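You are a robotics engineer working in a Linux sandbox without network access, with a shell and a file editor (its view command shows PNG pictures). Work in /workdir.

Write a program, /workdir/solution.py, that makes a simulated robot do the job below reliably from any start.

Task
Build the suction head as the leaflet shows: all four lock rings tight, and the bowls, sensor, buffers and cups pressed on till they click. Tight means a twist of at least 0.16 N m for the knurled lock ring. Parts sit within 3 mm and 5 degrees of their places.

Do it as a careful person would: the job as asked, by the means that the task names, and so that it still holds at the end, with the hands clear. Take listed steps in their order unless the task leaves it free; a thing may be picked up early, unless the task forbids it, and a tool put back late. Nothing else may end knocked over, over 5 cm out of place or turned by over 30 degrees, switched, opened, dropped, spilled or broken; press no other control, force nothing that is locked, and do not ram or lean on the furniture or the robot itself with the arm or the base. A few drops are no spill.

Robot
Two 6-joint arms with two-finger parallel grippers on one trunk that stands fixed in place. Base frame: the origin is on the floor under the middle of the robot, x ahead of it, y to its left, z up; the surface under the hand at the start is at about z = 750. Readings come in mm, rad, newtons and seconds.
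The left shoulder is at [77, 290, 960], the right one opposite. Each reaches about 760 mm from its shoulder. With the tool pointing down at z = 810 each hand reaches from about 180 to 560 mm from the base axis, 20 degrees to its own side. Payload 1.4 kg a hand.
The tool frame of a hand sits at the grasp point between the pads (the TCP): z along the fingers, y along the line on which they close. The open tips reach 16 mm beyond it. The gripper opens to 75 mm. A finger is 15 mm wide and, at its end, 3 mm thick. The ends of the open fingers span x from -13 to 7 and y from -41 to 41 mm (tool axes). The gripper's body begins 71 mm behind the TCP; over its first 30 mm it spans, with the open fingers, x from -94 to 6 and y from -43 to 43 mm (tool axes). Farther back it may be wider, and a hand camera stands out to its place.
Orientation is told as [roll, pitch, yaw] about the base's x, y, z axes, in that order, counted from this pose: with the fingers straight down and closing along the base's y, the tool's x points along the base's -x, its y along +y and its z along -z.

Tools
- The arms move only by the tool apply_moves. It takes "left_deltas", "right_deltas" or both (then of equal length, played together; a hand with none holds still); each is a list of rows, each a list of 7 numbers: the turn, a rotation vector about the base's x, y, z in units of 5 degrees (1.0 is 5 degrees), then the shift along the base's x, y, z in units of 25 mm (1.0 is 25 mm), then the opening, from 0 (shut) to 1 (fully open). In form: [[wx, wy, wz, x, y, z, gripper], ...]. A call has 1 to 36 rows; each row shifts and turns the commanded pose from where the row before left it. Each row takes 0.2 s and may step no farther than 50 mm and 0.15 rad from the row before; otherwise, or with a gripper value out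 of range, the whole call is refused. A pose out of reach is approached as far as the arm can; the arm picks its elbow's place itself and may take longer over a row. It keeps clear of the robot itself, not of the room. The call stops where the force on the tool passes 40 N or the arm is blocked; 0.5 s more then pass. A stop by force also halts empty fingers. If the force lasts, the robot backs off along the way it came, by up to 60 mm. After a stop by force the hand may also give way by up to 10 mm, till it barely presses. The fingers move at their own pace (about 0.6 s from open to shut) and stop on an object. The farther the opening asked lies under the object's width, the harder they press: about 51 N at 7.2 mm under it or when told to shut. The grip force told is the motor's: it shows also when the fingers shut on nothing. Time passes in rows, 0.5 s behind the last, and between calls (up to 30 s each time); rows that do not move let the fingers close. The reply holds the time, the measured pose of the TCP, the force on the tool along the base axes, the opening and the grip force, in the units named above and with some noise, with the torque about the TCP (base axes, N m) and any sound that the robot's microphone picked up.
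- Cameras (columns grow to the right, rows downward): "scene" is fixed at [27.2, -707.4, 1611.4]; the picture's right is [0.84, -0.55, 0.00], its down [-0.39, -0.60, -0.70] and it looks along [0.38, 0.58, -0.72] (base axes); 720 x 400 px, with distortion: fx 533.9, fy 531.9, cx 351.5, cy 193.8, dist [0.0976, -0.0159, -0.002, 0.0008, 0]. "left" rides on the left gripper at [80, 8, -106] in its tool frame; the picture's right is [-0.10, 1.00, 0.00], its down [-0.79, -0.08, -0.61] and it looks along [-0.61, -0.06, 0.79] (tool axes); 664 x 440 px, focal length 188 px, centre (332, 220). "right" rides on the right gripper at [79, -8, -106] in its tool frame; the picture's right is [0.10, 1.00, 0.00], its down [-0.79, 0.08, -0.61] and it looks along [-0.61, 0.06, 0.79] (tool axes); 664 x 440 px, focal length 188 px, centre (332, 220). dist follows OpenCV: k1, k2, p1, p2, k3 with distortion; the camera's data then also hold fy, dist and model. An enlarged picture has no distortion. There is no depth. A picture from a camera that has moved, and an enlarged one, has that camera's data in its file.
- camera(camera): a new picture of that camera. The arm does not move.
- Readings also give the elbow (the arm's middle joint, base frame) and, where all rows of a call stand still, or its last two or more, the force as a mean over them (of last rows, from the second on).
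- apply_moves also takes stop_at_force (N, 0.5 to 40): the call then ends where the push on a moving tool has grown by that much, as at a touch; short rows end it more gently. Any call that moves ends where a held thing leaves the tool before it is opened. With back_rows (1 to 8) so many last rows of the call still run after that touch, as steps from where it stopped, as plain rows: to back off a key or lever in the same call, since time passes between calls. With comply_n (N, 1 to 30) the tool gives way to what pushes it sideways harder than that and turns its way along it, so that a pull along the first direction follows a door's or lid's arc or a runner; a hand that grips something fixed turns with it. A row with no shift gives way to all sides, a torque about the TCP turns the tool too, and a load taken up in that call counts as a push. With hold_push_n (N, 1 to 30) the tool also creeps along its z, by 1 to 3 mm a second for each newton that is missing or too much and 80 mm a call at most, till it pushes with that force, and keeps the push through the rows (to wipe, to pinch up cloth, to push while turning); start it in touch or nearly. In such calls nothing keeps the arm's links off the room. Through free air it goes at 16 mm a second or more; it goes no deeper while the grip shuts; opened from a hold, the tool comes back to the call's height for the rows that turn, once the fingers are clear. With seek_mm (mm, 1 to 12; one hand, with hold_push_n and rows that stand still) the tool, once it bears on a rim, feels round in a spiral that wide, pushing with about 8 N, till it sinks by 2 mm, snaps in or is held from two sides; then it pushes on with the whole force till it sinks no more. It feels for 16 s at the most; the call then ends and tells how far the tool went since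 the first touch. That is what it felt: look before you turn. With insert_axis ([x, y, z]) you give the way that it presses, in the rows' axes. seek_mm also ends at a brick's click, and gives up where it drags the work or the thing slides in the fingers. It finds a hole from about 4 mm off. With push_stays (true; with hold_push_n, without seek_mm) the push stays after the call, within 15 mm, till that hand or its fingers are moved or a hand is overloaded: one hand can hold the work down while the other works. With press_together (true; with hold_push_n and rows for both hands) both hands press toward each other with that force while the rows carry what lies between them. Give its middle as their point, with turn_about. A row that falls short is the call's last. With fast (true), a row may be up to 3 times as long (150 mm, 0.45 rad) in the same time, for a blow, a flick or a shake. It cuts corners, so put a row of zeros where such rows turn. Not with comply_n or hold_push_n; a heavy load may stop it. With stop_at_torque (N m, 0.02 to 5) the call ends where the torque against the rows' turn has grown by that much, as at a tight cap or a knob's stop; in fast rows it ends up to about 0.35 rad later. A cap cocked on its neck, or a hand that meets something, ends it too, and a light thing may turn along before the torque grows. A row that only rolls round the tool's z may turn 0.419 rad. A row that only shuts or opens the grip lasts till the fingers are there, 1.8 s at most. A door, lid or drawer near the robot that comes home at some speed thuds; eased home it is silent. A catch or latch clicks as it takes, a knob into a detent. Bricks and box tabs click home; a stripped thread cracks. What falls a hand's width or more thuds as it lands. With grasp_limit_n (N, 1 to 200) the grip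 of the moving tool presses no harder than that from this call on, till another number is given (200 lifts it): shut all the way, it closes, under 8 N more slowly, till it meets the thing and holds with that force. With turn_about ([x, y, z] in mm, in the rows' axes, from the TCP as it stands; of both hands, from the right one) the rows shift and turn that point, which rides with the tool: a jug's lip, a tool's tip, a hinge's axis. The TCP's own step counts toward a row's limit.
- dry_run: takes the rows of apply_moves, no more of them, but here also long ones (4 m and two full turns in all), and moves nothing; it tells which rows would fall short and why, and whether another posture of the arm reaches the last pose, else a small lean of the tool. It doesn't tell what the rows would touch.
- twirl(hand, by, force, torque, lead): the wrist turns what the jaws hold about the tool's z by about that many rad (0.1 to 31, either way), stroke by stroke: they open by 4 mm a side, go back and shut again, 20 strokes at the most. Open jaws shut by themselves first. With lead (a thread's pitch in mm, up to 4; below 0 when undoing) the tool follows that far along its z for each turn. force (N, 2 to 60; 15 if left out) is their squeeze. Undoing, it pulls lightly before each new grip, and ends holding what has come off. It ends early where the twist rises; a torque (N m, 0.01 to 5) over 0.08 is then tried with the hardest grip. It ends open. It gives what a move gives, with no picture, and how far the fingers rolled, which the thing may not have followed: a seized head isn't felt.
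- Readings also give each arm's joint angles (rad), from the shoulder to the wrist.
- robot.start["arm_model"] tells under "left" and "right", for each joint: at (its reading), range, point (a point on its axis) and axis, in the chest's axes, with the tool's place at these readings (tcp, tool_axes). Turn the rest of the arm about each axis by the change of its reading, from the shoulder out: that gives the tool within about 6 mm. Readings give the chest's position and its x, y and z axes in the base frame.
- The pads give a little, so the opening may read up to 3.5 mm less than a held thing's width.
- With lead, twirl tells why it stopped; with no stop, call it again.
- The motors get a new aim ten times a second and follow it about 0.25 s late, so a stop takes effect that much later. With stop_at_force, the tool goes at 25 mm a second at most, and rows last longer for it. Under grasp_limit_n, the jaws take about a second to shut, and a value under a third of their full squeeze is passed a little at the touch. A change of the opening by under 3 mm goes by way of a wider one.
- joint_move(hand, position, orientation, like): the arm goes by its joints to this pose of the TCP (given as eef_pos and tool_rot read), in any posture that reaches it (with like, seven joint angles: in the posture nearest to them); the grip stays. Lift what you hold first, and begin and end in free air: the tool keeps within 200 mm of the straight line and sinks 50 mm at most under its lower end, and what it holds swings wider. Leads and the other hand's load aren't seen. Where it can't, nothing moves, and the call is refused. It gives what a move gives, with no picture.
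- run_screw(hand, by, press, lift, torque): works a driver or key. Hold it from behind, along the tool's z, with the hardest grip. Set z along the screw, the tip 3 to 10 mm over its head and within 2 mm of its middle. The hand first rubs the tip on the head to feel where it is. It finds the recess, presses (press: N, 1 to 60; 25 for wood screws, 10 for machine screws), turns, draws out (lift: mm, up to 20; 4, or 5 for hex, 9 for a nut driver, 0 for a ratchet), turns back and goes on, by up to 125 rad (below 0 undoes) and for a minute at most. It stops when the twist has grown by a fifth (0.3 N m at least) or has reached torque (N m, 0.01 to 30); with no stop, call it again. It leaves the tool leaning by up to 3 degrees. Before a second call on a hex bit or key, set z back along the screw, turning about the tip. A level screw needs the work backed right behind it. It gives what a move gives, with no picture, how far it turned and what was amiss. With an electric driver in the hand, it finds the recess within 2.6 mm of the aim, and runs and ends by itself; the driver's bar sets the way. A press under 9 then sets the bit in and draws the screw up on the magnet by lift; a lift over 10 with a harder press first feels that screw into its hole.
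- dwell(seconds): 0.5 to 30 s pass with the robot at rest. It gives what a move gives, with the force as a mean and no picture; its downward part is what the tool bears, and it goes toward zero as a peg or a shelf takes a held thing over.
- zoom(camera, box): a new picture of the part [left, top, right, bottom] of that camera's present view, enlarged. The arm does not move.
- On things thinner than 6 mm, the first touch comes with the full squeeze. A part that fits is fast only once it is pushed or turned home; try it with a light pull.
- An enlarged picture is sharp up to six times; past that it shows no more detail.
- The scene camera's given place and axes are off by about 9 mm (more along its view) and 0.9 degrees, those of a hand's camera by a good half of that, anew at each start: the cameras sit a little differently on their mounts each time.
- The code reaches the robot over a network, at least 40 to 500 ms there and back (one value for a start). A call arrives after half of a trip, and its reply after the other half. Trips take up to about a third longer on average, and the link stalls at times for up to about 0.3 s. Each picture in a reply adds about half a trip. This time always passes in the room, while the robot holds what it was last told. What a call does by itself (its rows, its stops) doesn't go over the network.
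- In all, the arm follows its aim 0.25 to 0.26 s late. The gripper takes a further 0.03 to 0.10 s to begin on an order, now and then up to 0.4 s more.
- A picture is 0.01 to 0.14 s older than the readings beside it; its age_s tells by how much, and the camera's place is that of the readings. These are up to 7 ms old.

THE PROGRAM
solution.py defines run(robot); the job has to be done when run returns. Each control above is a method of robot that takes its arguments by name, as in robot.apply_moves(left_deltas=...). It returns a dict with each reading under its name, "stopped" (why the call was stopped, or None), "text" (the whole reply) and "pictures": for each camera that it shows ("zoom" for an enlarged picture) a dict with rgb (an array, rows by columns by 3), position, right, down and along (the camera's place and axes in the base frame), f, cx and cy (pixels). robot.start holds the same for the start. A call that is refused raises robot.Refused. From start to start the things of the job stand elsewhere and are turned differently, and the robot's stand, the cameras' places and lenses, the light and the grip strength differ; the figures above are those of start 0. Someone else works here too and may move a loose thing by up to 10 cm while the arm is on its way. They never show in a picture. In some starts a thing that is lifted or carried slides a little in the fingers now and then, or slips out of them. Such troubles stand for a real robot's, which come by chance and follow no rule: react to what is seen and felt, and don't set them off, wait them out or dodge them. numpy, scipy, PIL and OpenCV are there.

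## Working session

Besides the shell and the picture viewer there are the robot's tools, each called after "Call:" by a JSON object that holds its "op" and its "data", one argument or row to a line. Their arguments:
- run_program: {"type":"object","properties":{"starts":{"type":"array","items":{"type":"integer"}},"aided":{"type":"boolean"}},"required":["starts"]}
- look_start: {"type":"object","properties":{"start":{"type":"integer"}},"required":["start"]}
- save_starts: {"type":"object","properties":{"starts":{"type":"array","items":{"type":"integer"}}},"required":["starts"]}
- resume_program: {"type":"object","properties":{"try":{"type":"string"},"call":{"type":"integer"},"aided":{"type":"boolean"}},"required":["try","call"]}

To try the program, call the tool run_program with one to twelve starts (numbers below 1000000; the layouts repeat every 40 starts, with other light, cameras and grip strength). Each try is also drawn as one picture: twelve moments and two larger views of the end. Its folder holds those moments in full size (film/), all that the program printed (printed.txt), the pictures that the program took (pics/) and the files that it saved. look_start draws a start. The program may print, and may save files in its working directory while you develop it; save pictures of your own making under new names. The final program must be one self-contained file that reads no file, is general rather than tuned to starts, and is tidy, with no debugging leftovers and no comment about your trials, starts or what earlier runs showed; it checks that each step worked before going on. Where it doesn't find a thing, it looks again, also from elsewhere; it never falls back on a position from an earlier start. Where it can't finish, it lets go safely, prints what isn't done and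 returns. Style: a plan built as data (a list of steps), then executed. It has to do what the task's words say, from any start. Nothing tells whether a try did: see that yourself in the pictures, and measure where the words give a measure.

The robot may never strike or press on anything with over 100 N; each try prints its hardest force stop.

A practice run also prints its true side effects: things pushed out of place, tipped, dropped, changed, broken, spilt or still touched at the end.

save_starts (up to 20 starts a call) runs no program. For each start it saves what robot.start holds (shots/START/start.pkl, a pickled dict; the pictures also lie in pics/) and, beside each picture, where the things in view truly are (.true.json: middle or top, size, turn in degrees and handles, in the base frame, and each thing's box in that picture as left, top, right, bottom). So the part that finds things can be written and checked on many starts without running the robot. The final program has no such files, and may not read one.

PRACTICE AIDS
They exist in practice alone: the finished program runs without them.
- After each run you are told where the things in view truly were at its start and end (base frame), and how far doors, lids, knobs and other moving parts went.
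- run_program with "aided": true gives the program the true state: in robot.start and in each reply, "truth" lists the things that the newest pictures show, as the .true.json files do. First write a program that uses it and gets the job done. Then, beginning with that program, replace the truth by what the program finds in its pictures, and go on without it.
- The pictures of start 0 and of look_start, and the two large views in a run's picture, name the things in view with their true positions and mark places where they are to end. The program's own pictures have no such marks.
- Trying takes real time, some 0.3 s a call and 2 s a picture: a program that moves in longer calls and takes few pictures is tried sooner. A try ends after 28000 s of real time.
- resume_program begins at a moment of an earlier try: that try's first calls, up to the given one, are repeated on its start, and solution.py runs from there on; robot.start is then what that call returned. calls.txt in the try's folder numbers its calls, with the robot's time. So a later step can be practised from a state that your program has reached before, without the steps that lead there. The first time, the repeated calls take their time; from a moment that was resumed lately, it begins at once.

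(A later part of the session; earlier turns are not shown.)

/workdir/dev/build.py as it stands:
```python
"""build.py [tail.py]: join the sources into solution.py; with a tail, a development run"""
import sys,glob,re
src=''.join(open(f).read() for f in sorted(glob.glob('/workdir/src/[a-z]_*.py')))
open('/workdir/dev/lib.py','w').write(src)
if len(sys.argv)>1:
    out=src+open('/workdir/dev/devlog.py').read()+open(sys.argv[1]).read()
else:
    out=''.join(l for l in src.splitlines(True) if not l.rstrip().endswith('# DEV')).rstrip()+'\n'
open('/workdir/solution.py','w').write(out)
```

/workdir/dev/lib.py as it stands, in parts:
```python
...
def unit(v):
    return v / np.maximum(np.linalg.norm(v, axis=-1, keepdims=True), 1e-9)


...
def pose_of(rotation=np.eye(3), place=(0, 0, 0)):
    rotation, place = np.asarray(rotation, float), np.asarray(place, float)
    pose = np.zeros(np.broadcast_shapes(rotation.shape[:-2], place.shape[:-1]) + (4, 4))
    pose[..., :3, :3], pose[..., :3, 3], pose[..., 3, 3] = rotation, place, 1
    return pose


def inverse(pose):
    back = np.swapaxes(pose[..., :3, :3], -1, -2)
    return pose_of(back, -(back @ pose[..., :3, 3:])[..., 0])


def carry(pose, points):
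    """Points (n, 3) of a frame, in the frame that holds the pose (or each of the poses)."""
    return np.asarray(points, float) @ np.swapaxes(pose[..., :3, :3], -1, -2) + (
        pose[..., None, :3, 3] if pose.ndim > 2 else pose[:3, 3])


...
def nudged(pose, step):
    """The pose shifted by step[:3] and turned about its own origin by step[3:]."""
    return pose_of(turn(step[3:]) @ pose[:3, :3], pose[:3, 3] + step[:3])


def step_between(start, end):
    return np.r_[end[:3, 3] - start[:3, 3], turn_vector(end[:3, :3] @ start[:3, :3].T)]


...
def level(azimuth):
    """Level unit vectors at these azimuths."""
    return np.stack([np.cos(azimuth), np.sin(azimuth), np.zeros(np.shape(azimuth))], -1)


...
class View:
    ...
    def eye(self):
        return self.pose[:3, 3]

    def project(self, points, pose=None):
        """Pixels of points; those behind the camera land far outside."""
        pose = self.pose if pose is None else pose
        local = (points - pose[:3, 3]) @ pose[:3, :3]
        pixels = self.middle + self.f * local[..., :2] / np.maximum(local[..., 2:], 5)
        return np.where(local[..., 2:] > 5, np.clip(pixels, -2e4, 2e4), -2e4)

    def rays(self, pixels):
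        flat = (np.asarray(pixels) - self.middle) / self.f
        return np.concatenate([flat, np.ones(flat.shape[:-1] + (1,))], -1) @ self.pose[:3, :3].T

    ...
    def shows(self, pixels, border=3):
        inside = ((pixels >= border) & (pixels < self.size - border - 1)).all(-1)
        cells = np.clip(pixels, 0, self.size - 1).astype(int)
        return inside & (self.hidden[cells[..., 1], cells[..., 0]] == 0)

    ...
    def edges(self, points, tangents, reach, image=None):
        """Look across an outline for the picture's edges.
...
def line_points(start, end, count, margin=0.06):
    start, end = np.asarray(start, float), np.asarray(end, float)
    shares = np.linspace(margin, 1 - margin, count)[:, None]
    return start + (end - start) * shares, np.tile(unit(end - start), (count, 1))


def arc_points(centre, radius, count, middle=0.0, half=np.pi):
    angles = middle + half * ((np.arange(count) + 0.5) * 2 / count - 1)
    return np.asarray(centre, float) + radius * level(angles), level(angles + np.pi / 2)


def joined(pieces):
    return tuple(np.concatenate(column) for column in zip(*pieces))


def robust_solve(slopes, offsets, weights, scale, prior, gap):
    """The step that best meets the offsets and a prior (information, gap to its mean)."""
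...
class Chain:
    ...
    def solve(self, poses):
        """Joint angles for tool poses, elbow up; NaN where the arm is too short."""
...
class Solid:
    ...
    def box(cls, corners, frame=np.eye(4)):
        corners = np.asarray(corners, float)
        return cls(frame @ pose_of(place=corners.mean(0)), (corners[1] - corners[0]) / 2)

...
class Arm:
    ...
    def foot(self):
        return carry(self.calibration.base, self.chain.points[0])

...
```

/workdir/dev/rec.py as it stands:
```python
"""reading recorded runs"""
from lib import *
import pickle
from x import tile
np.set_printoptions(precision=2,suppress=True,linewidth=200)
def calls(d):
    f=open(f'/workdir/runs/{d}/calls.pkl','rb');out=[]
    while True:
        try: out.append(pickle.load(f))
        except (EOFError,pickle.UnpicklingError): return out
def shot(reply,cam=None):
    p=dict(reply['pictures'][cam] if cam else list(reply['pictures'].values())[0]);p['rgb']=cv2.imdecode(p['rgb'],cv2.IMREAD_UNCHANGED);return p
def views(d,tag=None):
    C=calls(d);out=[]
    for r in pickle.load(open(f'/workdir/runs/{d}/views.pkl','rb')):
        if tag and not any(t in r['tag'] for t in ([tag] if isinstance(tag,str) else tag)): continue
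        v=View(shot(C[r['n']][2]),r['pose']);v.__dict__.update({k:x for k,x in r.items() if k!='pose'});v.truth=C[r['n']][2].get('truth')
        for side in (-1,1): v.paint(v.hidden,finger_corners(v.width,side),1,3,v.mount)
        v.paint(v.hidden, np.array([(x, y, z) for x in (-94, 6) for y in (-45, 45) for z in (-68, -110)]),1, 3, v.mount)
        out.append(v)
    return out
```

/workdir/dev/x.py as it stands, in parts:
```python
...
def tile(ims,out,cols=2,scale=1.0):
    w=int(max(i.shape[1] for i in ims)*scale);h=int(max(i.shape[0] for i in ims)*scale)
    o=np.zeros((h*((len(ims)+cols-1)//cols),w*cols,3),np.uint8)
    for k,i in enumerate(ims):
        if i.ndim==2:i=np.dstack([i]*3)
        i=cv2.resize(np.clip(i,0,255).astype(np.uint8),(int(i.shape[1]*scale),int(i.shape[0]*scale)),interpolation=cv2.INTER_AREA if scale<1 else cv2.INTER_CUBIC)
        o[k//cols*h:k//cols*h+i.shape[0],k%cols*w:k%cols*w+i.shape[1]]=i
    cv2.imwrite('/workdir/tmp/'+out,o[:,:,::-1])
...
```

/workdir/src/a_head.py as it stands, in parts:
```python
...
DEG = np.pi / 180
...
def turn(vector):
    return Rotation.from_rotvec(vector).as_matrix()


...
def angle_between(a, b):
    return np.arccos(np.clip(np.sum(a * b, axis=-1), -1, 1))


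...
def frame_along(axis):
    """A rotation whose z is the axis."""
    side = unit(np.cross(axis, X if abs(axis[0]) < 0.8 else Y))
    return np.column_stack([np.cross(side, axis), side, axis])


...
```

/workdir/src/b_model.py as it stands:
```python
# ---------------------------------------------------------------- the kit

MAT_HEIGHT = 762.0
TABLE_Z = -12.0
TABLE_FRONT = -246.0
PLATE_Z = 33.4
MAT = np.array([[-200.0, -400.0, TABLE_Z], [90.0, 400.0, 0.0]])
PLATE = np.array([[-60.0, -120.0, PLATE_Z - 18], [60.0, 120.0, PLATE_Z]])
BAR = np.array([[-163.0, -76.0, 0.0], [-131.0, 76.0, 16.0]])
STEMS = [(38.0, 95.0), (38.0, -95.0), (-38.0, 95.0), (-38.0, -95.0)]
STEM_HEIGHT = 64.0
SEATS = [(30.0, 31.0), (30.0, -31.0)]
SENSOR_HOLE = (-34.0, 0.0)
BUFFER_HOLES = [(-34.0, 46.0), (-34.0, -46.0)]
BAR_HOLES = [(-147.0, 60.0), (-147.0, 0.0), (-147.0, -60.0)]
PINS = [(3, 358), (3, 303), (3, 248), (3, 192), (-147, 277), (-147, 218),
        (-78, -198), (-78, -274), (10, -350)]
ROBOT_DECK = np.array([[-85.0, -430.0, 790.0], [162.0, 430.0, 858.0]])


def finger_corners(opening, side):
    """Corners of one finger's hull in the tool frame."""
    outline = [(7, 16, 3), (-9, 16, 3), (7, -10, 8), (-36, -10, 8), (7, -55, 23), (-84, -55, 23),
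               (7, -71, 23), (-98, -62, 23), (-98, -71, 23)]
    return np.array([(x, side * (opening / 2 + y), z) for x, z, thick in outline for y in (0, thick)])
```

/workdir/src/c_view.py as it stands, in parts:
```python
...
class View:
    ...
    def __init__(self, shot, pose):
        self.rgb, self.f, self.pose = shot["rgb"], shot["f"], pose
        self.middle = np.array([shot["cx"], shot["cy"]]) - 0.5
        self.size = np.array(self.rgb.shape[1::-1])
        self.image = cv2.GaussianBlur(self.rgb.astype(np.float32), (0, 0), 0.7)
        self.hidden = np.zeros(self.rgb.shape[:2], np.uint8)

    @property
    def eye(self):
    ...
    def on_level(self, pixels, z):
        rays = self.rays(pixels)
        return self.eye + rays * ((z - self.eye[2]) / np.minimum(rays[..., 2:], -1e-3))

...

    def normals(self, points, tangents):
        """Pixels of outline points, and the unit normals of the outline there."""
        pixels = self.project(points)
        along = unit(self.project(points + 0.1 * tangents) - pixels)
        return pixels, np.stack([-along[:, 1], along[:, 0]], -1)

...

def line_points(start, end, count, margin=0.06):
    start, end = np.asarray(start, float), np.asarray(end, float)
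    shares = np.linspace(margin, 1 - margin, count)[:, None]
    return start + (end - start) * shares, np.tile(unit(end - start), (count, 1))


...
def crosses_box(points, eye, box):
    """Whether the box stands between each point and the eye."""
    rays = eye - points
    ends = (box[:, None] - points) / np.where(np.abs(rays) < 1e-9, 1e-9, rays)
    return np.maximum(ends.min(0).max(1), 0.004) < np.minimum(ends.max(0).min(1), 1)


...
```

Call:
{"op": "run_program", "data": {
  "starts": [1]
}}

```text
start 1: the program ran to its end; ended at 149 s after 84 calls; force stops 0; side effects: none; picture: runs/013_start1/film.png
truly, at the start (base frame, mm): coil spring middle [413.0, 52.0, 775.0], turned -16.0 degrees; coil spring middle [307.0, 249.0, 775.0], turned -10.0 degrees; coil spring middle [330.0, -18.0, 775.0], turned 13.0 degrees; coil spring middle [256.0, 146.0, 775.0], turned -107.0 degrees; air filter middle [254.0, 15.0, 774.0], turned 151.0 degrees; air filter middle [396.0, 296.0, 774.0], turned -17.0 degrees; knurled lock ring middle [344.0, 355.0, 757.0], turned 27.0 degrees; suction cup middle [446.0, -256.0, 780.0], turned 66.0 degrees; knurled lock ring middle [228.0, 240.0, 757.0], turned -103.0 degrees; suction cup middle [282.0, -200.0, 780.0], turned 126.0 degrees; knurled lock ring middle [439.0, 130.0, 769.0], turned -34.0 degrees; suction cup middle [254.0, -428.0, 780.0], turned -14.0 degrees; knurled lock ring middle [346.0, 72.0, 769.0], turned 40.0 degrees; suction cup middle [496.0, -420.0, 780.0], turned 58.0 degrees; filter bowl middle [292.0, -295.0, 780.0], turned 12.0 degrees; buffer peg middle [346.0, -207.0, 790.0], turned 168.0 degrees
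truly, at the end (base frame, mm): coil spring middle [413.0, 52.0, 775.0], turned -16.0 degrees; coil spring middle [307.0, 249.0, 775.0], turned -10.0 degrees; coil spring middle [330.0, -18.0, 775.0], turned 13.0 degrees; coil spring middle [256.0, 146.0, 775.0], turned -107.0 degrees; air filter middle [254.0, 15.0, 774.0], turned 151.0 degrees; air filter middle [396.0, 296.0, 774.0], turned -17.0 degrees; knurled lock ring middle [344.0, 355.0, 757.0], turned 27.0 degrees; suction cup middle [446.0, -256.0, 780.0], turned 66.0 degrees; knurled lock ring middle [228.0, 240.0, 757.0], turned -103.0 degrees; suction cup middle [282.0, -200.0, 780.0], turned 126.0 degrees; knurled lock ring middle [439.0, 130.0, 769.0], turned -34.0 degrees; suction cup middle [254.0, -428.0, 780.0], turned -14.0 degrees; knurled lock ring middle [346.0, 72.0, 769.0], turned 40.0 degrees; suction cup middle [496.0, -420.0, 780.0], turned 58.0 degrees; filter bowl middle [292.0, -295.0, 780.0], turned 12.0 degrees; buffer peg middle [346.0, -207.0, 790.0], turned 168.0 degrees
wall 158 cpu 1
```

```bash
cd /workdir; cat runs/013_start1/dev.txt
```

```text
2 0.01 [-0.7 -0.1 -1.2] [ 0.  -0.2  0. ] [-0.8 -0.3 -1.2] [ 0.5 -0.2  1.8] [-0.5  0.2 -1.2] [ 5. 15.  8. -4.  9.  5.]
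4 0.012 [-0.2  0.6 -1.1] [-1.3 -0.1 -0.4] [-0.  -0.6  0.3] [ 0.5 -0.9 -0.9] [0.2 0.4 0.2] [ 4. 13.  4. -0. 12.  6.]
2 0.02 [ 2.3  1.9 -0.5] [ 1.7 -0.5  4.7] [-3.6 -0.3 -0.6] [-0.5  0.9  0.6] [-0.7  0.8 -2.3] [ 8. 20.  2. -0. 10.  7.]
4 0.024 [-1. -1. -3.] [-0.5  0.   0.9] [-0.3  0.9 -1.2] [ 0.9  0.8 -0. ] [1.  0.6 0.6] [ 8. 13.  1. -0. 12.  7.]
2 0.01 [ 0.9 -0.5  2.3] [-0.3  0.2  1.9] [0.2 0.4 1.4] [-0.4 -0.2 -1.1] [-1.1  0.2 -2. ] [  8.  25. -10.  11.  11.   8.]
4 0.012 [-1.3  1.  -4.1] [ 0.6 -0.3  1.8] [-0.  -1.2  0.2] [ 1.2 -0.6  2.8] [0.7 0.3 3.5] [ 8. 18. -1.  4. 10.  6.]
2 0.02 [ 0.2  0.6 -0.4] [1.  0.6 1.2] [ 0.1 -1.1 -0.2] [-1.5  0.2 -3.1] [0.4 0.3 2.6] [ 6. 16. -4.  6.  5.  6.]
4 0.024 [-0.1  0.7  1.6] [0.4 0.5 0.3] [-1.8 -1.  -2.7] [ 1.6 -0.   1.7] [1.7 0.4 5.1] [  8.  21. -10.  10.  11.   7.]
2 0.01 [3.2 0.4 1. ] [-0.1  0.4 -0.4] [-1.2 -0.3 -0.3] [-0.7  0.4 -0.9] [-0.1  1.5 -0.3] [10. 12.  3.  3.  7.  9.]
4 0.012 [-0.6 -0.7 -0.5] [-0.2 -1.   0.8] [0.6 0.3 0. ] [-0.5  0.3  0.4] [ 0.6  0.8 -0.3] [ 8. 11.  6. -1.  9. 10.]
2 0.02 [ 0.2 -0.4 -0.7] [ 0.7  1.  -0.5] [0.2 0.6 0. ] [-0.8 -1.2  0.4] [-1.3 -0.1 -0.5] [ 8. 11.  3.  4.  7.  6.]
4 0.024 [ 0.2 -0.2 -0.3] [-0.1  1.  -0.1] [ 0.5 -0.4 -0.3] [0.7 0.5 1.3] [-0.3  1.   1. ] [10.  4. 12. -3.  8.  9.]
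2 0.01 [-2.3 -0.1 -2.5] [ 0.5 -0.1 -3.7] [-0.   0.9 -0.7] [ 1.5 -0.   5. ] [-0.2  1.3 -2.8] [ 10. -21.  16.  -9.   9.   9.]
4 0.012 [-0.3 -0.4 -1.4] [0.4 0.2 0.2] [-0.5  0.8 -0.9] [-0.2 -0.5  0.9] [ 1.   0.7 -0.7] [  8. -18.   7.  -2.   7.   8.]
2 0.02 [ 1.4  0.7 -1.4] [-0.8 -0.2 -3. ] [-0.2  0.2  0.3] [ 0.1  0.8 -1. ] [1.  0.7 3. ] [ 11. -32.  16.  -6.   7.   8.]
4 0.024 [-0.9 -0.6  3.2] [ 0.6 -0.7  1.9] [ 0.4 -0.7  1.4] [-0.3 -0.4 -2.2] [-0.2  0.6 -1.2] [  8. -19.  10.  -2.  10.   9.]
```

```bash
cd /workdir; cat > src/c_wparts.py <<'E'
# ---------------------------------------------------------------- the parts' shapes

class Shape:
    """A body of revolution.  The profile runs in (radius, height) from the bottom up the
    outside and back in over the top; creases are its circles that show as edges."""

    CELL = 0.1

    def __init__(self, profile, creases):
        self.profile, self.creases = np.array(profile, float), np.array(creases, float)
        self.radius, self.length = self.profile.max(0)
        self.section = np.zeros((int(self.length / self.CELL) + 12, int(self.radius / self.CELL) + 12), np.uint8)
        cv2.fillPoly(self.section, [np.round(self.profile / self.CELL + [0, 5]).astype(np.int32)], 1)
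        self.section = cv2.erode(self.section, np.ones((5, 5), np.uint8))
        self.hull = np.concatenate([arc_points((0, 0, z), r, 16)[0] for r, z in self.profile if r])
        self.sketches = None

    def hides(self, points, eye):
        """Whether the body stands between each point and the eye, all in its own frame."""
        march = points[:, None] + unit(eye - points)[:, None] * np.arange(0.7, self.length + self.radius, 1.0)[:, None]
        rows = np.clip(march[..., 2] / self.CELL + 5.5, 0, self.section.shape[0] - 1).astype(int)
        columns = np.clip(np.hypot(march[..., 0], march[..., 1]) / self.CELL, 0, self.section.shape[1] - 1)
        return self.section[rows, columns.astype(int)].any(1)

    def outline(self, eye, spacing):
        """Points and tangents of the edges that show from an eye in the body's own frame."""
        pieces = [arc_points((0, 0, z), r, int(2 * np.pi * r / spacing) + 4) for r, z in self.creases]
        away, facing = np.hypot(eye[0], eye[1]), np.arctan2(eye[1], eye[0])
        for (r0, z0), (r1, z1) in zip(self.profile, self.profile[1:]):
            if z1 - z0 < 2:
                continue
            cosine = (r0 + (r1 - r0) / (z1 - z0) * (eye[2] - z0)) / max(away, 1e-6)
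            if abs(cosine) < 0.95:
                for out in level(facing + np.array([-1, 1]) * np.arccos(cosine)):
                    count = int((z1 - z0) / spacing) + 1
                    pieces.append(line_points(r0 * out + z0 * Z, r1 * out + z1 * Z, count, 0.5 / count))
        points, tangents = joined(pieces)
        shown = ~self.hides(points, eye)
        return points[shown], tangents[shown]


SHAPES = {
    "spring": Shape([(0, 0), (7.3, 0), (7.3, 26), (0, 26)], [(7.3, 0.5), (7.3, 25.5)]),
    "ring": Shape([(0, 0), (8, 0), (8, 4), (12.8, 4), (12.8, 14), (0, 14)], [(8, 0), (12.8, 4), (12.8, 14), (4.2, 14), (4.2, 0)]),
    "filter": Shape([(0, 0), (10, 0), (10, 24), (0, 24)], [(10, 0), (10, 24), (6, 24), (6, 0)]),
    "bowl": Shape([(0, 0), (16.5, 0), (16.5, 6), (16.2, 6), (16.2, 35), (14, 37), (0, 37)], [(16.5, 0), (16.5, 6), (16, 36)]),
    "sensor": Shape([(0, 0), (6, 0), (6, 12), (9, 12), (9, 64), (0, 64)], [(6, 0), (9, 12), (9, 18), (8.8, 63.6)]),
    "buffer": Shape([(0, 0), (4, 0), (4, 13), (9, 13), (9, 50), (7.3, 56), (0, 56)], [(4, 0), (9, 13), (7.3, 55.6)]),
    "cup": Shape([(0, 0), (9, 0), (9, 13), (14, 17), (10, 21), (15, 25), (11, 29), (20, 35.5), (3, 30), (0, 30)],
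                 [(9, 0), (14, 17), (15, 25), (20, 35.5), (3, 30)]),
}


def fit_shape(shape, pose, views, spread, reaches):
    """Fit a body's pose to the edges in the views; spread is the covariance of the given pose.

    Gives the pose, its covariance and the share of the edges in sight that were found.
    """
    expected, prior = pose, np.linalg.inv(spread)
    for reach in reaches:
        rows = []
        for view in views:
            points, tangents = shape.outline(carry(inverse(pose), view.eye), 1.2)
            points, tangents = carry(pose, points), tangents @ pose[:3, :3].T
            pixel = np.linalg.norm(pose[:3, 3] - view.eye) / view.f
            offsets, strength, pull = view.edges(points, tangents, max(reach / pixel, 2))
            rows.append((np.c_[pull, np.cross(points - pose[:3, 3], pull)] * pixel, offsets * pixel,
                         np.clip(strength / 1.5 - 0.3, 0, 1), view.shows(view.project(points))))
        slopes, offsets, trust, shown = joined(rows)
        scale = max(0.15, reach / 5)
        step, information = robust_solve(slopes, offsets, trust / (2 * scale) ** 2, scale, prior,
                                         step_between(pose, expected))
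        pose = nudged(pose, step)
    found = (np.abs(offsets - slopes @ step) < 0.3) * trust
    return pose, np.linalg.inv(information + prior), found.sum() / max(shown.sum(), 30)


E
mv src/c_wparts.py src/c_xshape.py; python dev/build.py; cat > dev/prof.py <<'E'
from rec import *
NAMES={'coil spring':'spring','air filter':'filter','knurled lock ring':'ring','suction cup':'cup','filter bowl':'bowl','buffer peg':'buffer','sensor':'sensor'}
def groups(d):
    V=views(d,list(NAMES));G=[]
    for v in V:
        if G and G[-1][-1].tag==v.tag and G[-1][-1].hand==v.hand and v.n-G[-1][-1].n<5: G[-1].append(v)
        else: G.append([v])
    return G
def tri(G):
    A=np.zeros((3,3));b=np.zeros(3)
    for v in G:
        d=unit(v.rays(v.size/2));P=np.eye(3)-np.outer(d,d);A+=P;b+=P@v.eye
    return np.linalg.solve(A+1e-6*np.eye(3),b)
def draw(v,shape,pose,im=None):
    im=v.rgb.copy() if im is None else im;p,_=shape.outline(carry(inverse(pose),v.eye),1.0)
    for u in v.project(carry(pose,p)): cv2.circle(im,tuple(np.round(u*8).astype(int).tolist()),6,(0,255,0),-1,cv2.LINE_AA,3)
    return im
def upright(G):
    k=NAMES[G[0].tag];S=SHAPES[k];c=tri(G);z=0 if (-200<c[0]<90 and abs(c[1])<400) else -12;best=None
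    for dx in range(-12,13,4):
      for dy in range(-12,13,4):
        P,_,sh=fit_shape(S,pose_of(place=[c[0]+dx,c[1]+dy,z]),G[:2],np.diag([4,4,.01,1e-4,1e-4,1e-4])**2,[3,1.5,.7])
        if best is None or sh>best[0]: best=(sh,P)
    return fit_shape(S,best[1],G,np.diag([4,4,.01,1e-4,1e-4,1e-4])**2,[1.5,.7,.5])
if __name__=='__main__':
    out=[]
    for d in ('011_start1','011_start11'):
        for G in groups(d):
            if len(G)<3: continue
            P,_,sh=upright(G);print(d,G[0].tag,len(G),P[:3,3],round(sh,2),[round(v.eye[2]) for v in G]);out.append((d,G[0].n,P,sh))
    pickle.dump(out,open('/workdir/tmp/prof.pkl','wb'))
E
cd dev; time python prof.py
```

```text
011_start1 sensor 3 [-223.23  -50.84  -12.  ] 0.52 [180, 130, 80]
011_start1 coil spring 4 [-26.1  151.66  -0.  ] 0.5 [164, 115, 117, 81]
011_start1 air filter 3 [-190.92  109.25    0.  ] 0.67 [163, 113, 80]
011_start1 coil spring 3 [-32.2  146.82   0.  ] 0.58 [174, 113, 116]
011_start1 air filter 3 [-200.63  115.74  -12.  ] 0.39 [161, 112, 73]
011_start1 suction cup 4 [   2.2  -160.55    0.  ] 0.43 [172, 122, 122, 73]
011_start1 knurled lock ring 3 [-99.86 169.91  -0.  ] 0.5 [159, 108, 72]
011_start1 buffer peg 4 [ -99.1  -111.97    0.  ] 0.74 [181, 131, 134, 77]
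011_start11 coil spring 4 [-23.36 327.63   0.  ] 0.53 [146, 102, 103, 72]
011_start11 air filter 5 [-133.4   381.25    0.  ] 0.51 [79, 155, 108, 109, 80]
011_start11 knurled lock ring 3 [-170.9   148.54    0.  ] 0.41 [103, 104, 79]
011_start11 suction cup 4 [-218.02   45.26  -12.  ] 0.33 [101, 78, 97, 77]
011_start11 knurled lock ring 4 [-174.44  152.98    0.  ] 0.57 [157, 113, 113, 81]
011_start11 suction cup 6 [-216.08   16.65  -12.  ] 0.29 [160, 113, 78, 159, 111, 78]
011_start11 buffer peg 4 [-141.78 -209.3     0.  ] 0.51 [183, 135, 136, 79]
real	0m8.677s
user	0m8.490s
sys	0m0.200s
```

```bash
cd /workdir/dev; cat > /tmp/p.py <<'E'
import sys; sys.path.insert(0,'/workdir/dev')
from prof import *
R={(d,n):P for d,n,P,sh in pickle.load(open('/workdir/tmp/prof.pkl','rb'))};ims=[]
for d in ('011_start1','011_start11'):
    for G in groups(d):
        if (d,G[0].n) in R:
            for v in (G[0],G[-1]): ims.append(draw(v,SHAPES[NAMES[v.tag]],R[d,G[0].n])[:,112:552])
tile(ims,'a.png',6,0.6)
E
rm -f ../tmp/a.png; python /tmp/p.py
```

```text
(no output)
```

View /workdir/tmp/a.png

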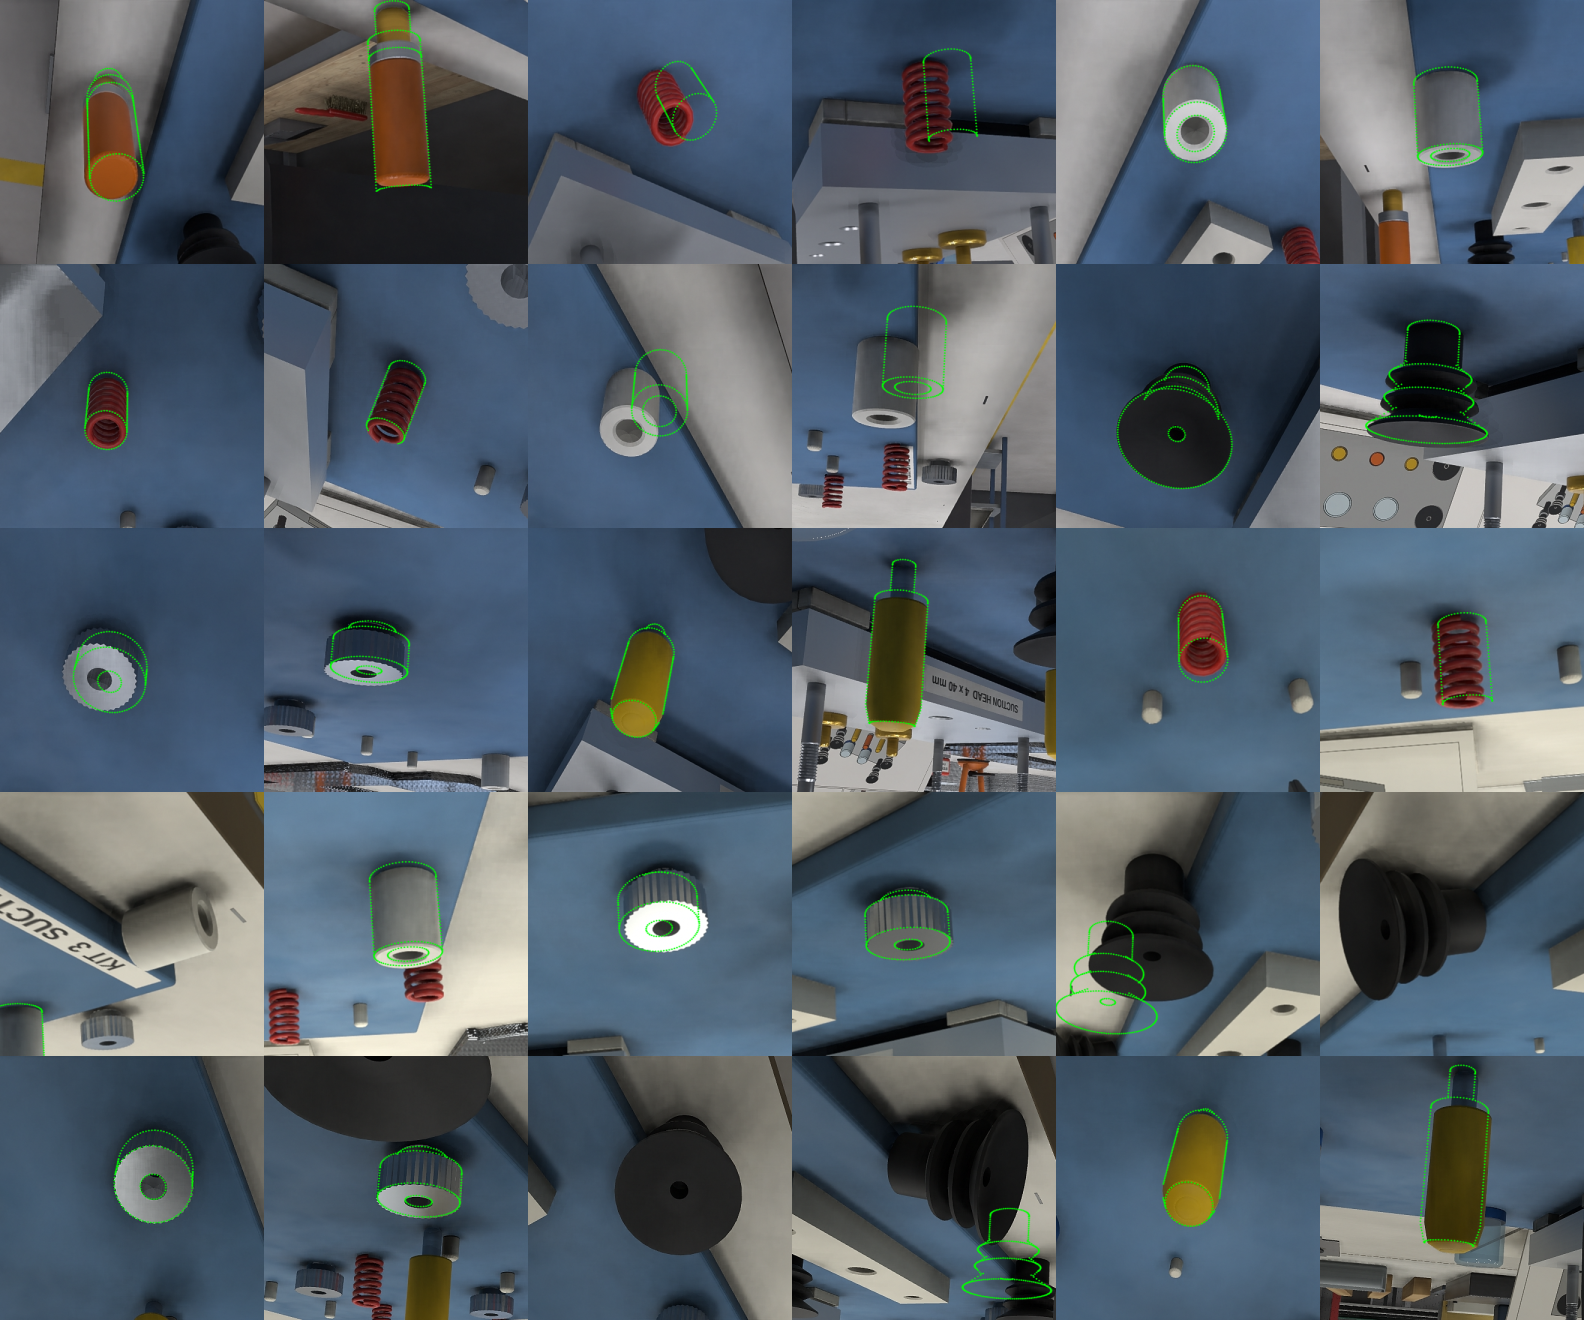

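```bash
cd /workdir; python - <<'E'
p='/workdir/src/c_view.py';s=open(p).read()
s=s.replace('''        self.hidden = np.zeros(self.rgb.shape[:2], np.uint8)
''','''        self.hidden = np.zeros(self.rgb.shape[:2], np.uint8)
        self.levels = {}
''')
s=s.replace('''    def normals(self, points, tangents):''','''    def scale_at(self, point):
        """Pixels per mm at a point."""
        return self.f / max((point - self.eye) @ self.pose[:3, 2], 20)

    def maps(self, point):
        """The picture's edge and colour maps, at a size that suits things near a point."""
        shrink = int(np.clip(self.scale_at(point) / 1.6 + 0.3, 1, 5))
        if shrink not in self.levels:
            self.levels[shrink] = Maps(self, shrink)
        return self.levels[shrink]

    def normals(self, points, tangents):''')
s=s.replace('''def line_points(''','''def ramp(values, zero, one):
    return np.clip((values - zero) / (one - zero), 0, 1)


def colour_map(rgb, colour):
    """How well each pixel fits a colour, from 0 to 1."""
    red, green, blue = np.moveaxis(rgb.astype(np.float32), -1, 0)
    top = np.maximum(np.maximum(red, green), blue)
    if colour == "dark":
        return ramp(top, 105, 75) * ramp(top - np.minimum(red, blue), 30, 18)
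    if colour == "pale":
        return ramp(top, 45, 70) * ramp(np.abs(blue - red) / (top + 10), 0.4, 0.25)
    if colour == "cool":
        return ramp(top, 25, 45) * ramp((red - blue) / (top + 10), 0.3, 0.15)
    hue = (green - blue) / np.maximum(red - blue, 1)
    low, high = {"red": (-0.5, 0.13), "orange": (0.2, 0.5), "yellow": (0.6, 1.1)}[colour]
    return (ramp((red - blue) / (red + 15), 0.25, 0.45)
            * ramp(hue, low - 0.08, low) * ramp(hue, high + 0.08, high))


class Maps:
    """For scoring guesses: how near each pixel is to an edge of each of eight directions."""

    def __init__(self, view, shrink):
        self.shrink = shrink
        width, height = view.size // shrink
        self.rgb, hidden = (cv2.resize(image[:height * shrink, :width * shrink], (width, height),
                                       interpolation=cv2.INTER_AREA) for image in (view.rgb, view.hidden * 255))
        self.open = np.pad(hidden[1:-1, 1:-1] == 0, 1)
        tone = cv2.GaussianBlur(20 * np.sqrt(self.rgb.astype(np.float32) + 12), (0, 0), 0.8)
        dx, dy = cv2.Sobel(tone, -1, 1, 0) / 8, cv2.Sobel(tone, -1, 0, 1) / 8
        xx, xy, yy = (dx * dx).sum(-1), (dx * dy).sum(-1), (dy * dy).sum(-1)
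        strength = np.sqrt(xx + yy)
        sharp = np.maximum(strength - 0.6 * cv2.medianBlur(np.minimum(strength * 8, 255).astype(np.uint8), 9) / 8, 0)
        thin = cv2.Canny((dx * 32).astype(np.int16), (dy * 32).astype(np.int16), 16, 24, L2gradient=True) > 0
        self.ridges = thin * ramp(np.log(sharp + 0.1), np.log(0.9), np.log(5.0)).astype(np.float32)
        angle = np.arctan2(2 * xy, xx - yy) / 2
        channels = []
        for direction in np.arange(8) * np.pi / 8:
            near = self.ridges * ramp(np.cos(2 * (angle - direction)), 0.5, 0.87).astype(np.float32)
            spread = near
            for grow, keep in enumerate((0.85, 0.6, 0.4, 0.22)):
                spread = cv2.dilate(spread, cv2.getStructuringElement(grow % 2, (3, 3)))
                near = np.maximum(near, keep * spread)
            channels.append((255 * near).astype(np.uint8))
        self.near = np.stack(channels, -1)
        self.colours = {}

    def colour(self, name):
        if name not in self.colours:
            fit = colour_map(self.rgb, name)
            self.colours[name] = cv2.morphologyEx(fit, cv2.MORPH_CLOSE, np.ones((3, 3), np.uint8))
        return self.colours[name]

    def cells(self, pixels):
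        """Flat indices of the view's pixels in these maps."""
        height, width = self.open.shape
        cells = (pixels + 0.5) * np.float32(1 / self.shrink)
        return (np.clip(cells[..., 1], 0, height - 1).astype(np.int32) * width
                + np.clip(cells[..., 0], 0, width - 1).astype(np.int32))


def line_points(''',1)
open(p,'w').write(s)
p='/workdir/src/a_head.py';s=open(p).read()
s=s.replace('''    side = unit(np.cross(axis, X if abs(axis[0]) < 0.8 else Y))
    return np.column_stack([np.cross(side, axis), side, axis])
''','''    return frame_toward(axis, np.where(np.abs(axis[..., :1]) < 0.8, X, Y))


def frame_toward(axis, toward):
    """A rotation whose z is the axis and whose x leans to the given side."""
    side = unit(np.cross(axis, toward))
    return np.stack([np.cross(side, axis), side, np.broadcast_to(axis, side.shape)], -1)
''')
open(p,'w').write(s)
E
cat > src/c_xshape.py <<'E'
# ---------------------------------------------------------------- the parts' shapes

class Shape:
    """A body of revolution, in a frame that has its origin in the middle of its foot.

    The profile runs in (radius, height) from the foot up the outside and back in
    over the top; creases are those of its circles that show as edges.
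    """

    CELL = 0.1
    MARKS = 48

    def __init__(self, colour, profile, creases):
        self.colour = colour
        self.profile, self.creases = np.array(profile, float), np.array(creases, float)
        self.radius, self.length = self.profile.max(0)
        self.middle = self.length / 2 * Z
        self.section = np.zeros((int(self.length / self.CELL) + 12, int(self.radius / self.CELL) + 12), np.uint8)
        cv2.fillPoly(self.section, [np.round(self.profile / self.CELL + [0, 5]).astype(np.int32)], 1)
        self.section = cv2.erode(self.section, np.ones((5, 5), np.uint8))
        corners = cv2.convexHull(self.profile.astype(np.float32))[:, 0]
        self.hull = np.concatenate([arc_points((0, 0, z), r, 16, np.pi / 16)[0] for r, z in corners if r])
        self.sketches = {}

    def placed(self, centres, axes):
        """The poses that have these middles and axes."""
        return pose_of(frame_along(axes), centres - axes * self.length / 2)

    def hides(self, points, eye):
        """Whether the body stands between each point and the eye, all in its own frame."""
        steps = np.arange(0.7, self.length + self.radius, 1.0)[:, None]
        march = points[:, None] + unit(eye - points)[:, None] * steps
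        rows = np.clip(march[..., 2] / self.CELL + 5.5, 0, self.section.shape[0] - 1)
        columns = np.clip(np.hypot(march[..., 0], march[..., 1]) / self.CELL, 0, self.section.shape[1] - 1)
        return self.section[rows.astype(int), columns.astype(int)].any(1)

    def outline(self, eye, spacing):
        """Points and tangents of the edges that show from an eye in the body's own frame."""
        pieces = [arc_points((0, 0, z), r, int(2 * np.pi * r / spacing) + 4) for r, z in self.creases]
        away, facing = np.hypot(eye[0], eye[1]), np.arctan2(eye[1], eye[0])
        for (r0, z0), (r1, z1) in zip(self.profile, self.profile[1:]):
            if z1 - z0 < 2:
                continue
            cosine = (r0 + (r1 - r0) / (z1 - z0) * (eye[2] - z0)) / max(away, 1e-6)
            if abs(cosine) < 0.95:
                for out in level(facing + np.array([-1, 1]) * np.arccos(cosine)):
                    count = int((z1 - z0) / spacing) + 1
                    pieces.append(line_points(r0 * out + z0 * Z, r1 * out + z1 * Z, count, 0.5 / count))
        points, tangents = joined(pieces)
        shown = ~self.hides(points, eye)
        return points[shown], tangents[shown]

    def sketch(self, slant, distance):
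        """Marks on the outline for an eye on the body's x side, measured from its middle: their
        points and tangents, and the way out of the silhouette for those that lie on it."""
        key = (round(slant / (3 * DEG)), round(np.log(distance) * 3))
        if key not in self.sketches:
            eye = self.middle + np.exp(key[1] / 3) * (turn(key[0] * 3 * DEG * Y) @ Z)
            points, tangents = self.outline(eye, 1.0)
            rays = unit(points - eye)
            normals = unit(np.cross(tangents, rays))
            misses = [~self.hides(points + side * normals + self.length * rays * 0.7, eye)
                      & ~self.hides(points + side * normals, eye) for side in (1.5, -1.5)]
            outward = normals * (1.0 * misses[0] - misses[1])[:, None]
            kept = np.arange(len(points)) if self.colour != "red" else np.flatnonzero(outward.any(1))
            kept = kept[np.linspace(0, len(kept) - 1, self.MARKS).astype(int)]
            self.sketches[key] = np.array([points[kept] - self.middle, tangents[kept], outward[kept]])
        return self.sketches[key]

    def score(self, views, centres, axes):
        """How well the views bear out guesses: several middles (axes, middles, 3) for each axis."""
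        total = weights = 0
        anchors = centres.mean(1)
        for view in views:
            maps = view.maps(anchors.mean(0))
            sight = view.eye - anchors
            slants, distances = angle_between(unit(sight), axes), np.linalg.norm(sight, axis=1)
            sketches = np.array([self.sketch(*seen) for seen in zip(slants, distances)])
            points, tangents, outward = np.swapaxes(sketches, 0, 1) @ np.swapaxes(frame_toward(axes, sight), 1, 2)
            points = points + anchors[:, None]
            pixels = view.project(points)
            along = view.project(points + 0.1 * tangents) - pixels
            across = np.round(np.arctan2(along[..., 0], -along[..., 1]) * 8 / np.pi).astype(np.int32) % 8
            out = (view.project(points + 2.2 * outward) - pixels).astype(np.float32)[:, None]
            moves = (view.project(centres) - view.project(anchors)[:, None]).astype(np.float32)
            marks = pixels.astype(np.float32)[:, None] + moves[:, :, None]
            cells = maps.cells(marks)
            clear = ~(crosses_box(points, view.eye, PLATE) | crosses_box(points, view.eye, BAR))
            shown = maps.open.ravel()[cells] & clear[:, None]
            rim = shown & outward.any(-1)[:, None]
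            colour = maps.colour(self.colour).ravel()
            edges = (maps.near.ravel()[cells * 8 + across[:, None]] * shown).sum(-1) / 255
            inside, outside = ((colour[maps.cells(marks + side * out)] * rim).sum(-1) / (rim.sum(-1) + 0.5)
                               for side in (-1, 1))
            count = shown.sum(-1)
            if self.colour in ("pale", "cool"):
                fit = edges * (0.5 + 0.5 * inside)
            else:
                fit = edges * (0.1 + 0.6 * inside) + 0.3 * count * (inside - outside)
            sharpness = min(view.scale_at(anchors.mean(0)), 3.0)
            total, weights = total + sharpness * fit, weights + sharpness * count
        return total / np.maximum(weights + 8, 45)

    def search(self, views, pose, spread, rests=False, rounds=5):
        """Improve a rough pose by trying guesses around it; spread is in mm and rad.
        With rests, the guesses lie on the ground.  Gives the best pose and its score."""
        generator = np.random.default_rng(0)
        centre, axis = carry(pose, self.middle), pose[:3, 2]
        for narrow in 0.62 ** np.arange(rounds):
            tips = generator.standard_normal((24 if spread[1] else 1, 3)) * spread[1] * narrow
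            shifts = generator.standard_normal((len(tips), 100 if spread[1] else 400, 3)) * spread[0] * narrow
            tips[0] = shifts[0, 0] = 0
            axes, centres = unit(axis + tips), centre + shifts
            if rests:
                centres = self.resting(centres, axes)
            scores = self.score(views, centres, axes)
            best = np.unravel_index(np.argmax(scores), scores.shape)
            centre, axis = centres[best], axes[best[0]]
        return self.placed(centre, axis), scores[best]

    def resting(self, centres, axes):
        """These middles (axes, middles, 3), at the height where the body touches the ground."""
        hull = (self.hull - self.middle) @ np.swapaxes(frame_toward(axes, Z + 1e-3 * X), 1, 2)
        lifts = ground_height(centres[:, :, None, :2] + hull[:, None, :, :2]) - hull[:, None, :, 2]
        return np.concatenate([centres[..., :2], lifts.max(-1)[..., None]], -1)

    def fit(self, views, pose, spread, reaches=(1.2, 0.7, 0.5), expected=None):
        """Fit a pose to the edges in the views; spread is the covariance of the expected pose.

        Gives the pose, its covariance and the share of the edges in sight that were found.
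        """
        expected, prior = pose if expected is None else expected, np.linalg.inv(spread)
        images = [self.picture_of(view, pose) for view in views]
        for reach in reaches:
            rows = []
            for view, image in zip(views, images):
                points, tangents = self.outline(carry(inverse(pose), view.eye), 1.2)
                points, tangents = carry(pose, points), tangents @ pose[:3, :3].T
                pixel = 1 / view.scale_at(pose[:3, 3])
                offsets, strength, pull = view.edges(points, tangents, max(reach / pixel, 2), image)
                rows.append((np.c_[pull, np.cross(points - pose[:3, 3], pull)] * pixel, offsets * pixel,
                             ramp(strength, 0.4, 2.0), view.shows(view.project(points))))
            slopes, offsets, trust, shown = joined(rows)
            scale = max(0.15, reach / 4)
            step, information = robust_solve(slopes, offsets, trust / (2 * scale) ** 2, scale, prior,
                                             step_between(pose, expected))
            pose = nudged(pose, step)
        found = (np.abs(offsets - slopes @ step) < 0.3) * trust
        return pose, np.linalg.inv(information + prior), found.sum() / max(shown.sum(), 30)

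    def picture_of(self, view, pose):
        """The image whose edges are the body's: for a spring, its red with the gaps closed."""
        if self.colour != "red":
            return view.image
        size = 2 * int(2.5 * view.scale_at(pose[:3, 3])) + 1
        brush = cv2.getStructuringElement(cv2.MORPH_ELLIPSE, (size, size))
        closed = cv2.morphologyEx((100 * colour_map(view.image, "red")).astype(np.uint8), cv2.MORPH_CLOSE, brush)
        return cv2.GaussianBlur(closed.astype(np.float32), (0, 0), 1.0)


SHAPES = {
    "spring": Shape("red", [(0, 0), (7.3, 0), (7.3, 26), (0, 26)], [(7.3, 0.5), (7.3, 25.5)]),
    "ring": Shape("cool", [(0, 0), (9, 0), (9, 5), (12.8, 5), (12.8, 14), (0, 14)], [(9, 0), (12.8, 5), (12.8, 14), (4.2, 14), (4.2, 0)]),
    "filter": Shape("pale", [(0, 0), (10, 0), (10, 24), (0, 24)], [(10, 0), (10, 24), (6, 24), (6, 0)]),
    "bowl": Shape("cool", [(0, 0), (16.5, 0), (16.5, 6), (16.2, 6), (16.2, 35), (14, 37), (0, 37)], [(16.5, 0), (16.5, 6), (16, 36)]),
    "sensor": Shape("orange", [(0, 0), (6, 0), (6, 14), (9, 14), (9, 64), (0, 64)], [(6, 0), (9, 14), (9, 19), (8.8, 63.6)]),
    "buffer": Shape("yellow", [(0, 0), (4, 0), (4, 15), (9, 15), (9, 50), (7.3, 56), (0, 56)], [(4, 0), (9, 15), (7.3, 55.6)]),
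    "cup": Shape("dark", [(0, 0), (9, 0), (9, 13), (14, 17), (10, 21), (15, 25), (11, 29), (20, 35.5), (3, 30), (0, 30)],
                 [(9, 0), (14, 17), (15, 25), (20, 35.5), (3, 30)]),
}


E
python - <<'E'
p='/workdir/src/c_view.py';s=open(p).read()
s=s.replace('''    ends = (box[:, None] - points) / np.where(np.abs(rays) < 1e-9, 1e-9, rays)
    return np.maximum(ends.min(0).max(1), 0.004) < np.minimum(ends.max(0).min(1), 1)
''','''    ends = np.array([(corner - points) / np.where(np.abs(rays) < 1e-9, 1e-9, rays) for corner in box])
    return np.maximum(ends.min(0).max(-1), 0.004) < np.minimum(ends.max(0).min(-1), 1)
''')
open(p,'w').write(s)
p='/workdir/src/b_model.py';s=open(p).read()
s=s.replace('''def finger_corners''','''def ground_height(points):
    """The height of the table, the mat, the bar or the plate under each point."""
    x, y = points[..., 0], points[..., 1]
    height = np.full(x.shape, TABLE_Z)
    for low, high in (MAT, BAR, PLATE):
        height[(x > low[0]) & (x < high[0]) & (y > low[1]) & (y < high[1])] = high[2]
    return height


def finger_corners''')
open(p,'w').write(s)
p='/workdir/dev/prof.py';s=open(p).read()
i=s.index('def upright');j=s.index("if __name__")
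s=s[:i]+'''def upright(G):
    k=NAMES[G[0].tag];S=SHAPES[k];c=G[0].on_level(G[0].size/2,S.length/2)
    P,sc=S.search(G,S.placed(c,Z),(14,0),True,7);print(round(sc,2),end=' ')
    return S.fit(G,P,np.diag([4,4,.01,1e-4,1e-4,1e-4])**2)
'''+s[j:]
s=s.replace("and v.n-G[-1][-1].n<5","and v.n-G[-1][-1].n<5 and v.eye[2]<G[-1][-1].eye[2]+8").replace("('011_start1','011_start11'):","('011_start1','011_start11','010_start0','010_start2','010_start18'):").replace("len(G)<3","len(G)<2")
open(p,'w').write(s)
E
python dev/build.py; cd dev; time python prof.py
```

```text
0.56 011_start1 sensor 3 [-224.61  -53.09  -12.  ] 0.54 [180, 130, 80]
0.83 011_start1 coil spring 4 [-31.68 146.72  -0.  ] 0.29 [164, 115, 117, 81]
0.78 011_start1 air filter 3 [-190.94  109.06    0.  ] 0.73 [163, 113, 80]
0.67 011_start1 knurled lock ring 2 [-99.05 450.23 -12.  ] 0.46 [96, 83]
0.67 011_start1 sensor 2 [-224.64  -52.2   -12.  ] 0.78 [177, 79]
0.76 011_start1 coil spring 3 [-32.36 146.4   -0.  ] 0.3 [174, 113, 116]
0.78 011_start1 air filter 3 [-191.18  111.23   -0.  ] 0.67 [161, 112, 73]
0.68 011_start1 suction cup 4 [   2.05 -160.56    0.  ] 0.47 [172, 122, 122, 73]
0.63 011_start1 knurled lock ring 3 [-98.02 167.96   0.  ] 0.45 [159, 108, 72]
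0.74 011_start1 filter bowl 2 [-152.96 -199.38   -0.  ] 0.6 [171, 74]
0.76 011_start1 buffer peg 4 [ -99.08 -111.96    0.  ] 0.79 [181, 131, 134, 77]
0.77 011_start11 coil spring 4 [-24.78 326.52   0.  ] 0.2 [146, 102, 103, 72]
0.79 011_start11 air filter 4 [-132.16  381.65    0.  ] 0.57 [155, 108, 109, 80]
0.7 011_start11 knurled lock ring 3 [-171.24  150.04    0.  ] 0.44 [103, 104, 79]
0.63 011_start11 suction cup 2 [-208.71   85.8   -12.  ] 0.43 [101, 78]
0.15 011_start11 suction cup 2 [-216.86  -40.97  -12.  ] 0.38 [97, 77]
0.83 011_start11 knurled lock ring 4 [-174.54  152.89    0.  ] 0.58 [157, 113, 113, 81]
0.59 011_start11 suction cup 3 [-210.1    88.92  -12.  ] 0.47 [160, 113, 78]
0.29 011_start11 suction cup 3 [-230.22  -77.49  -12.  ] 0.39 [159, 111, 78]
0.75 011_start11 buffer peg 4 [-141.15 -208.04   -0.  ] 0.66 [183, 135, 136, 79]
0.75 010_start0 buffer peg 2 [-109.48  168.3    -0.  ] 0.55 [158, 119]
0.84 010_start0 coil spring 2 [-160.25   84.37   -0.  ] 0.35 [153, 111]
0.83 010_start0 air filter 2 [-94.3    9.33   0.  ] 0.73 [156, 116]
0.64 010_start0 suction cup 2 [-104.06  -47.35    0.  ] 0.45 [163, 122]
0.78 010_start0 filter bowl 2 [  -5.02 -254.36    0.  ] 0.62 [162, 123]
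0.81 010_start0 buffer peg 2 [-109.68  169.32   -0.  ] 0.6 [170, 131]
0.89 010_start2 coil spring 2 [-134.86  180.7     0.  ] 0.43 [151, 109]
0.85 010_start2 air filter 2 [-78.87 233.53   0.  ] 0.66 [154, 115]
0.82 010_start2 knurled lock ring 2 [-84.24 320.33   0.  ] 0.55 [150, 109]
0.8 010_start2 buffer peg 2 [-151.84  328.03   -0.  ] 0.67 [171, 129]
0.88 010_start2 coil spring 2 [-134.26  184.24   -0.  ] 0.42 [150, 109]
0.79 010_start2 air filter 2 [-77.48 234.29   0.  ] 0.48 [150, 109]
0.77 010_start2 suction cup 2 [ -74.28 -198.84    0.  ] 0.42 [158, 119]
0.81 010_start2 knurled lock ring 2 [-89.82  76.84   0.  ] 0.56 [178, 136]
0.88 010_start18 coil spring 2 [-170.32  164.67    0.  ] 0.34 [150, 109]
0.85 010_start18 air filter 2 [-101.24   91.57    0.  ] 0.77 [150, 110]
0.85 010_start18 coil spring 2 [-122.97  -23.22    0.  ] 0.32 [152, 110]
0.85 010_start18 knurled lock ring 2 [-110.05  265.32    0.  ] 0.64 [172, 138]
0.8 010_start18 buffer peg 2 [-89.78 -92.5   -0.  ] 0.62 [201, 164]
real	0m3.811s
user	0m3.784s
sys	0m0.205s
```

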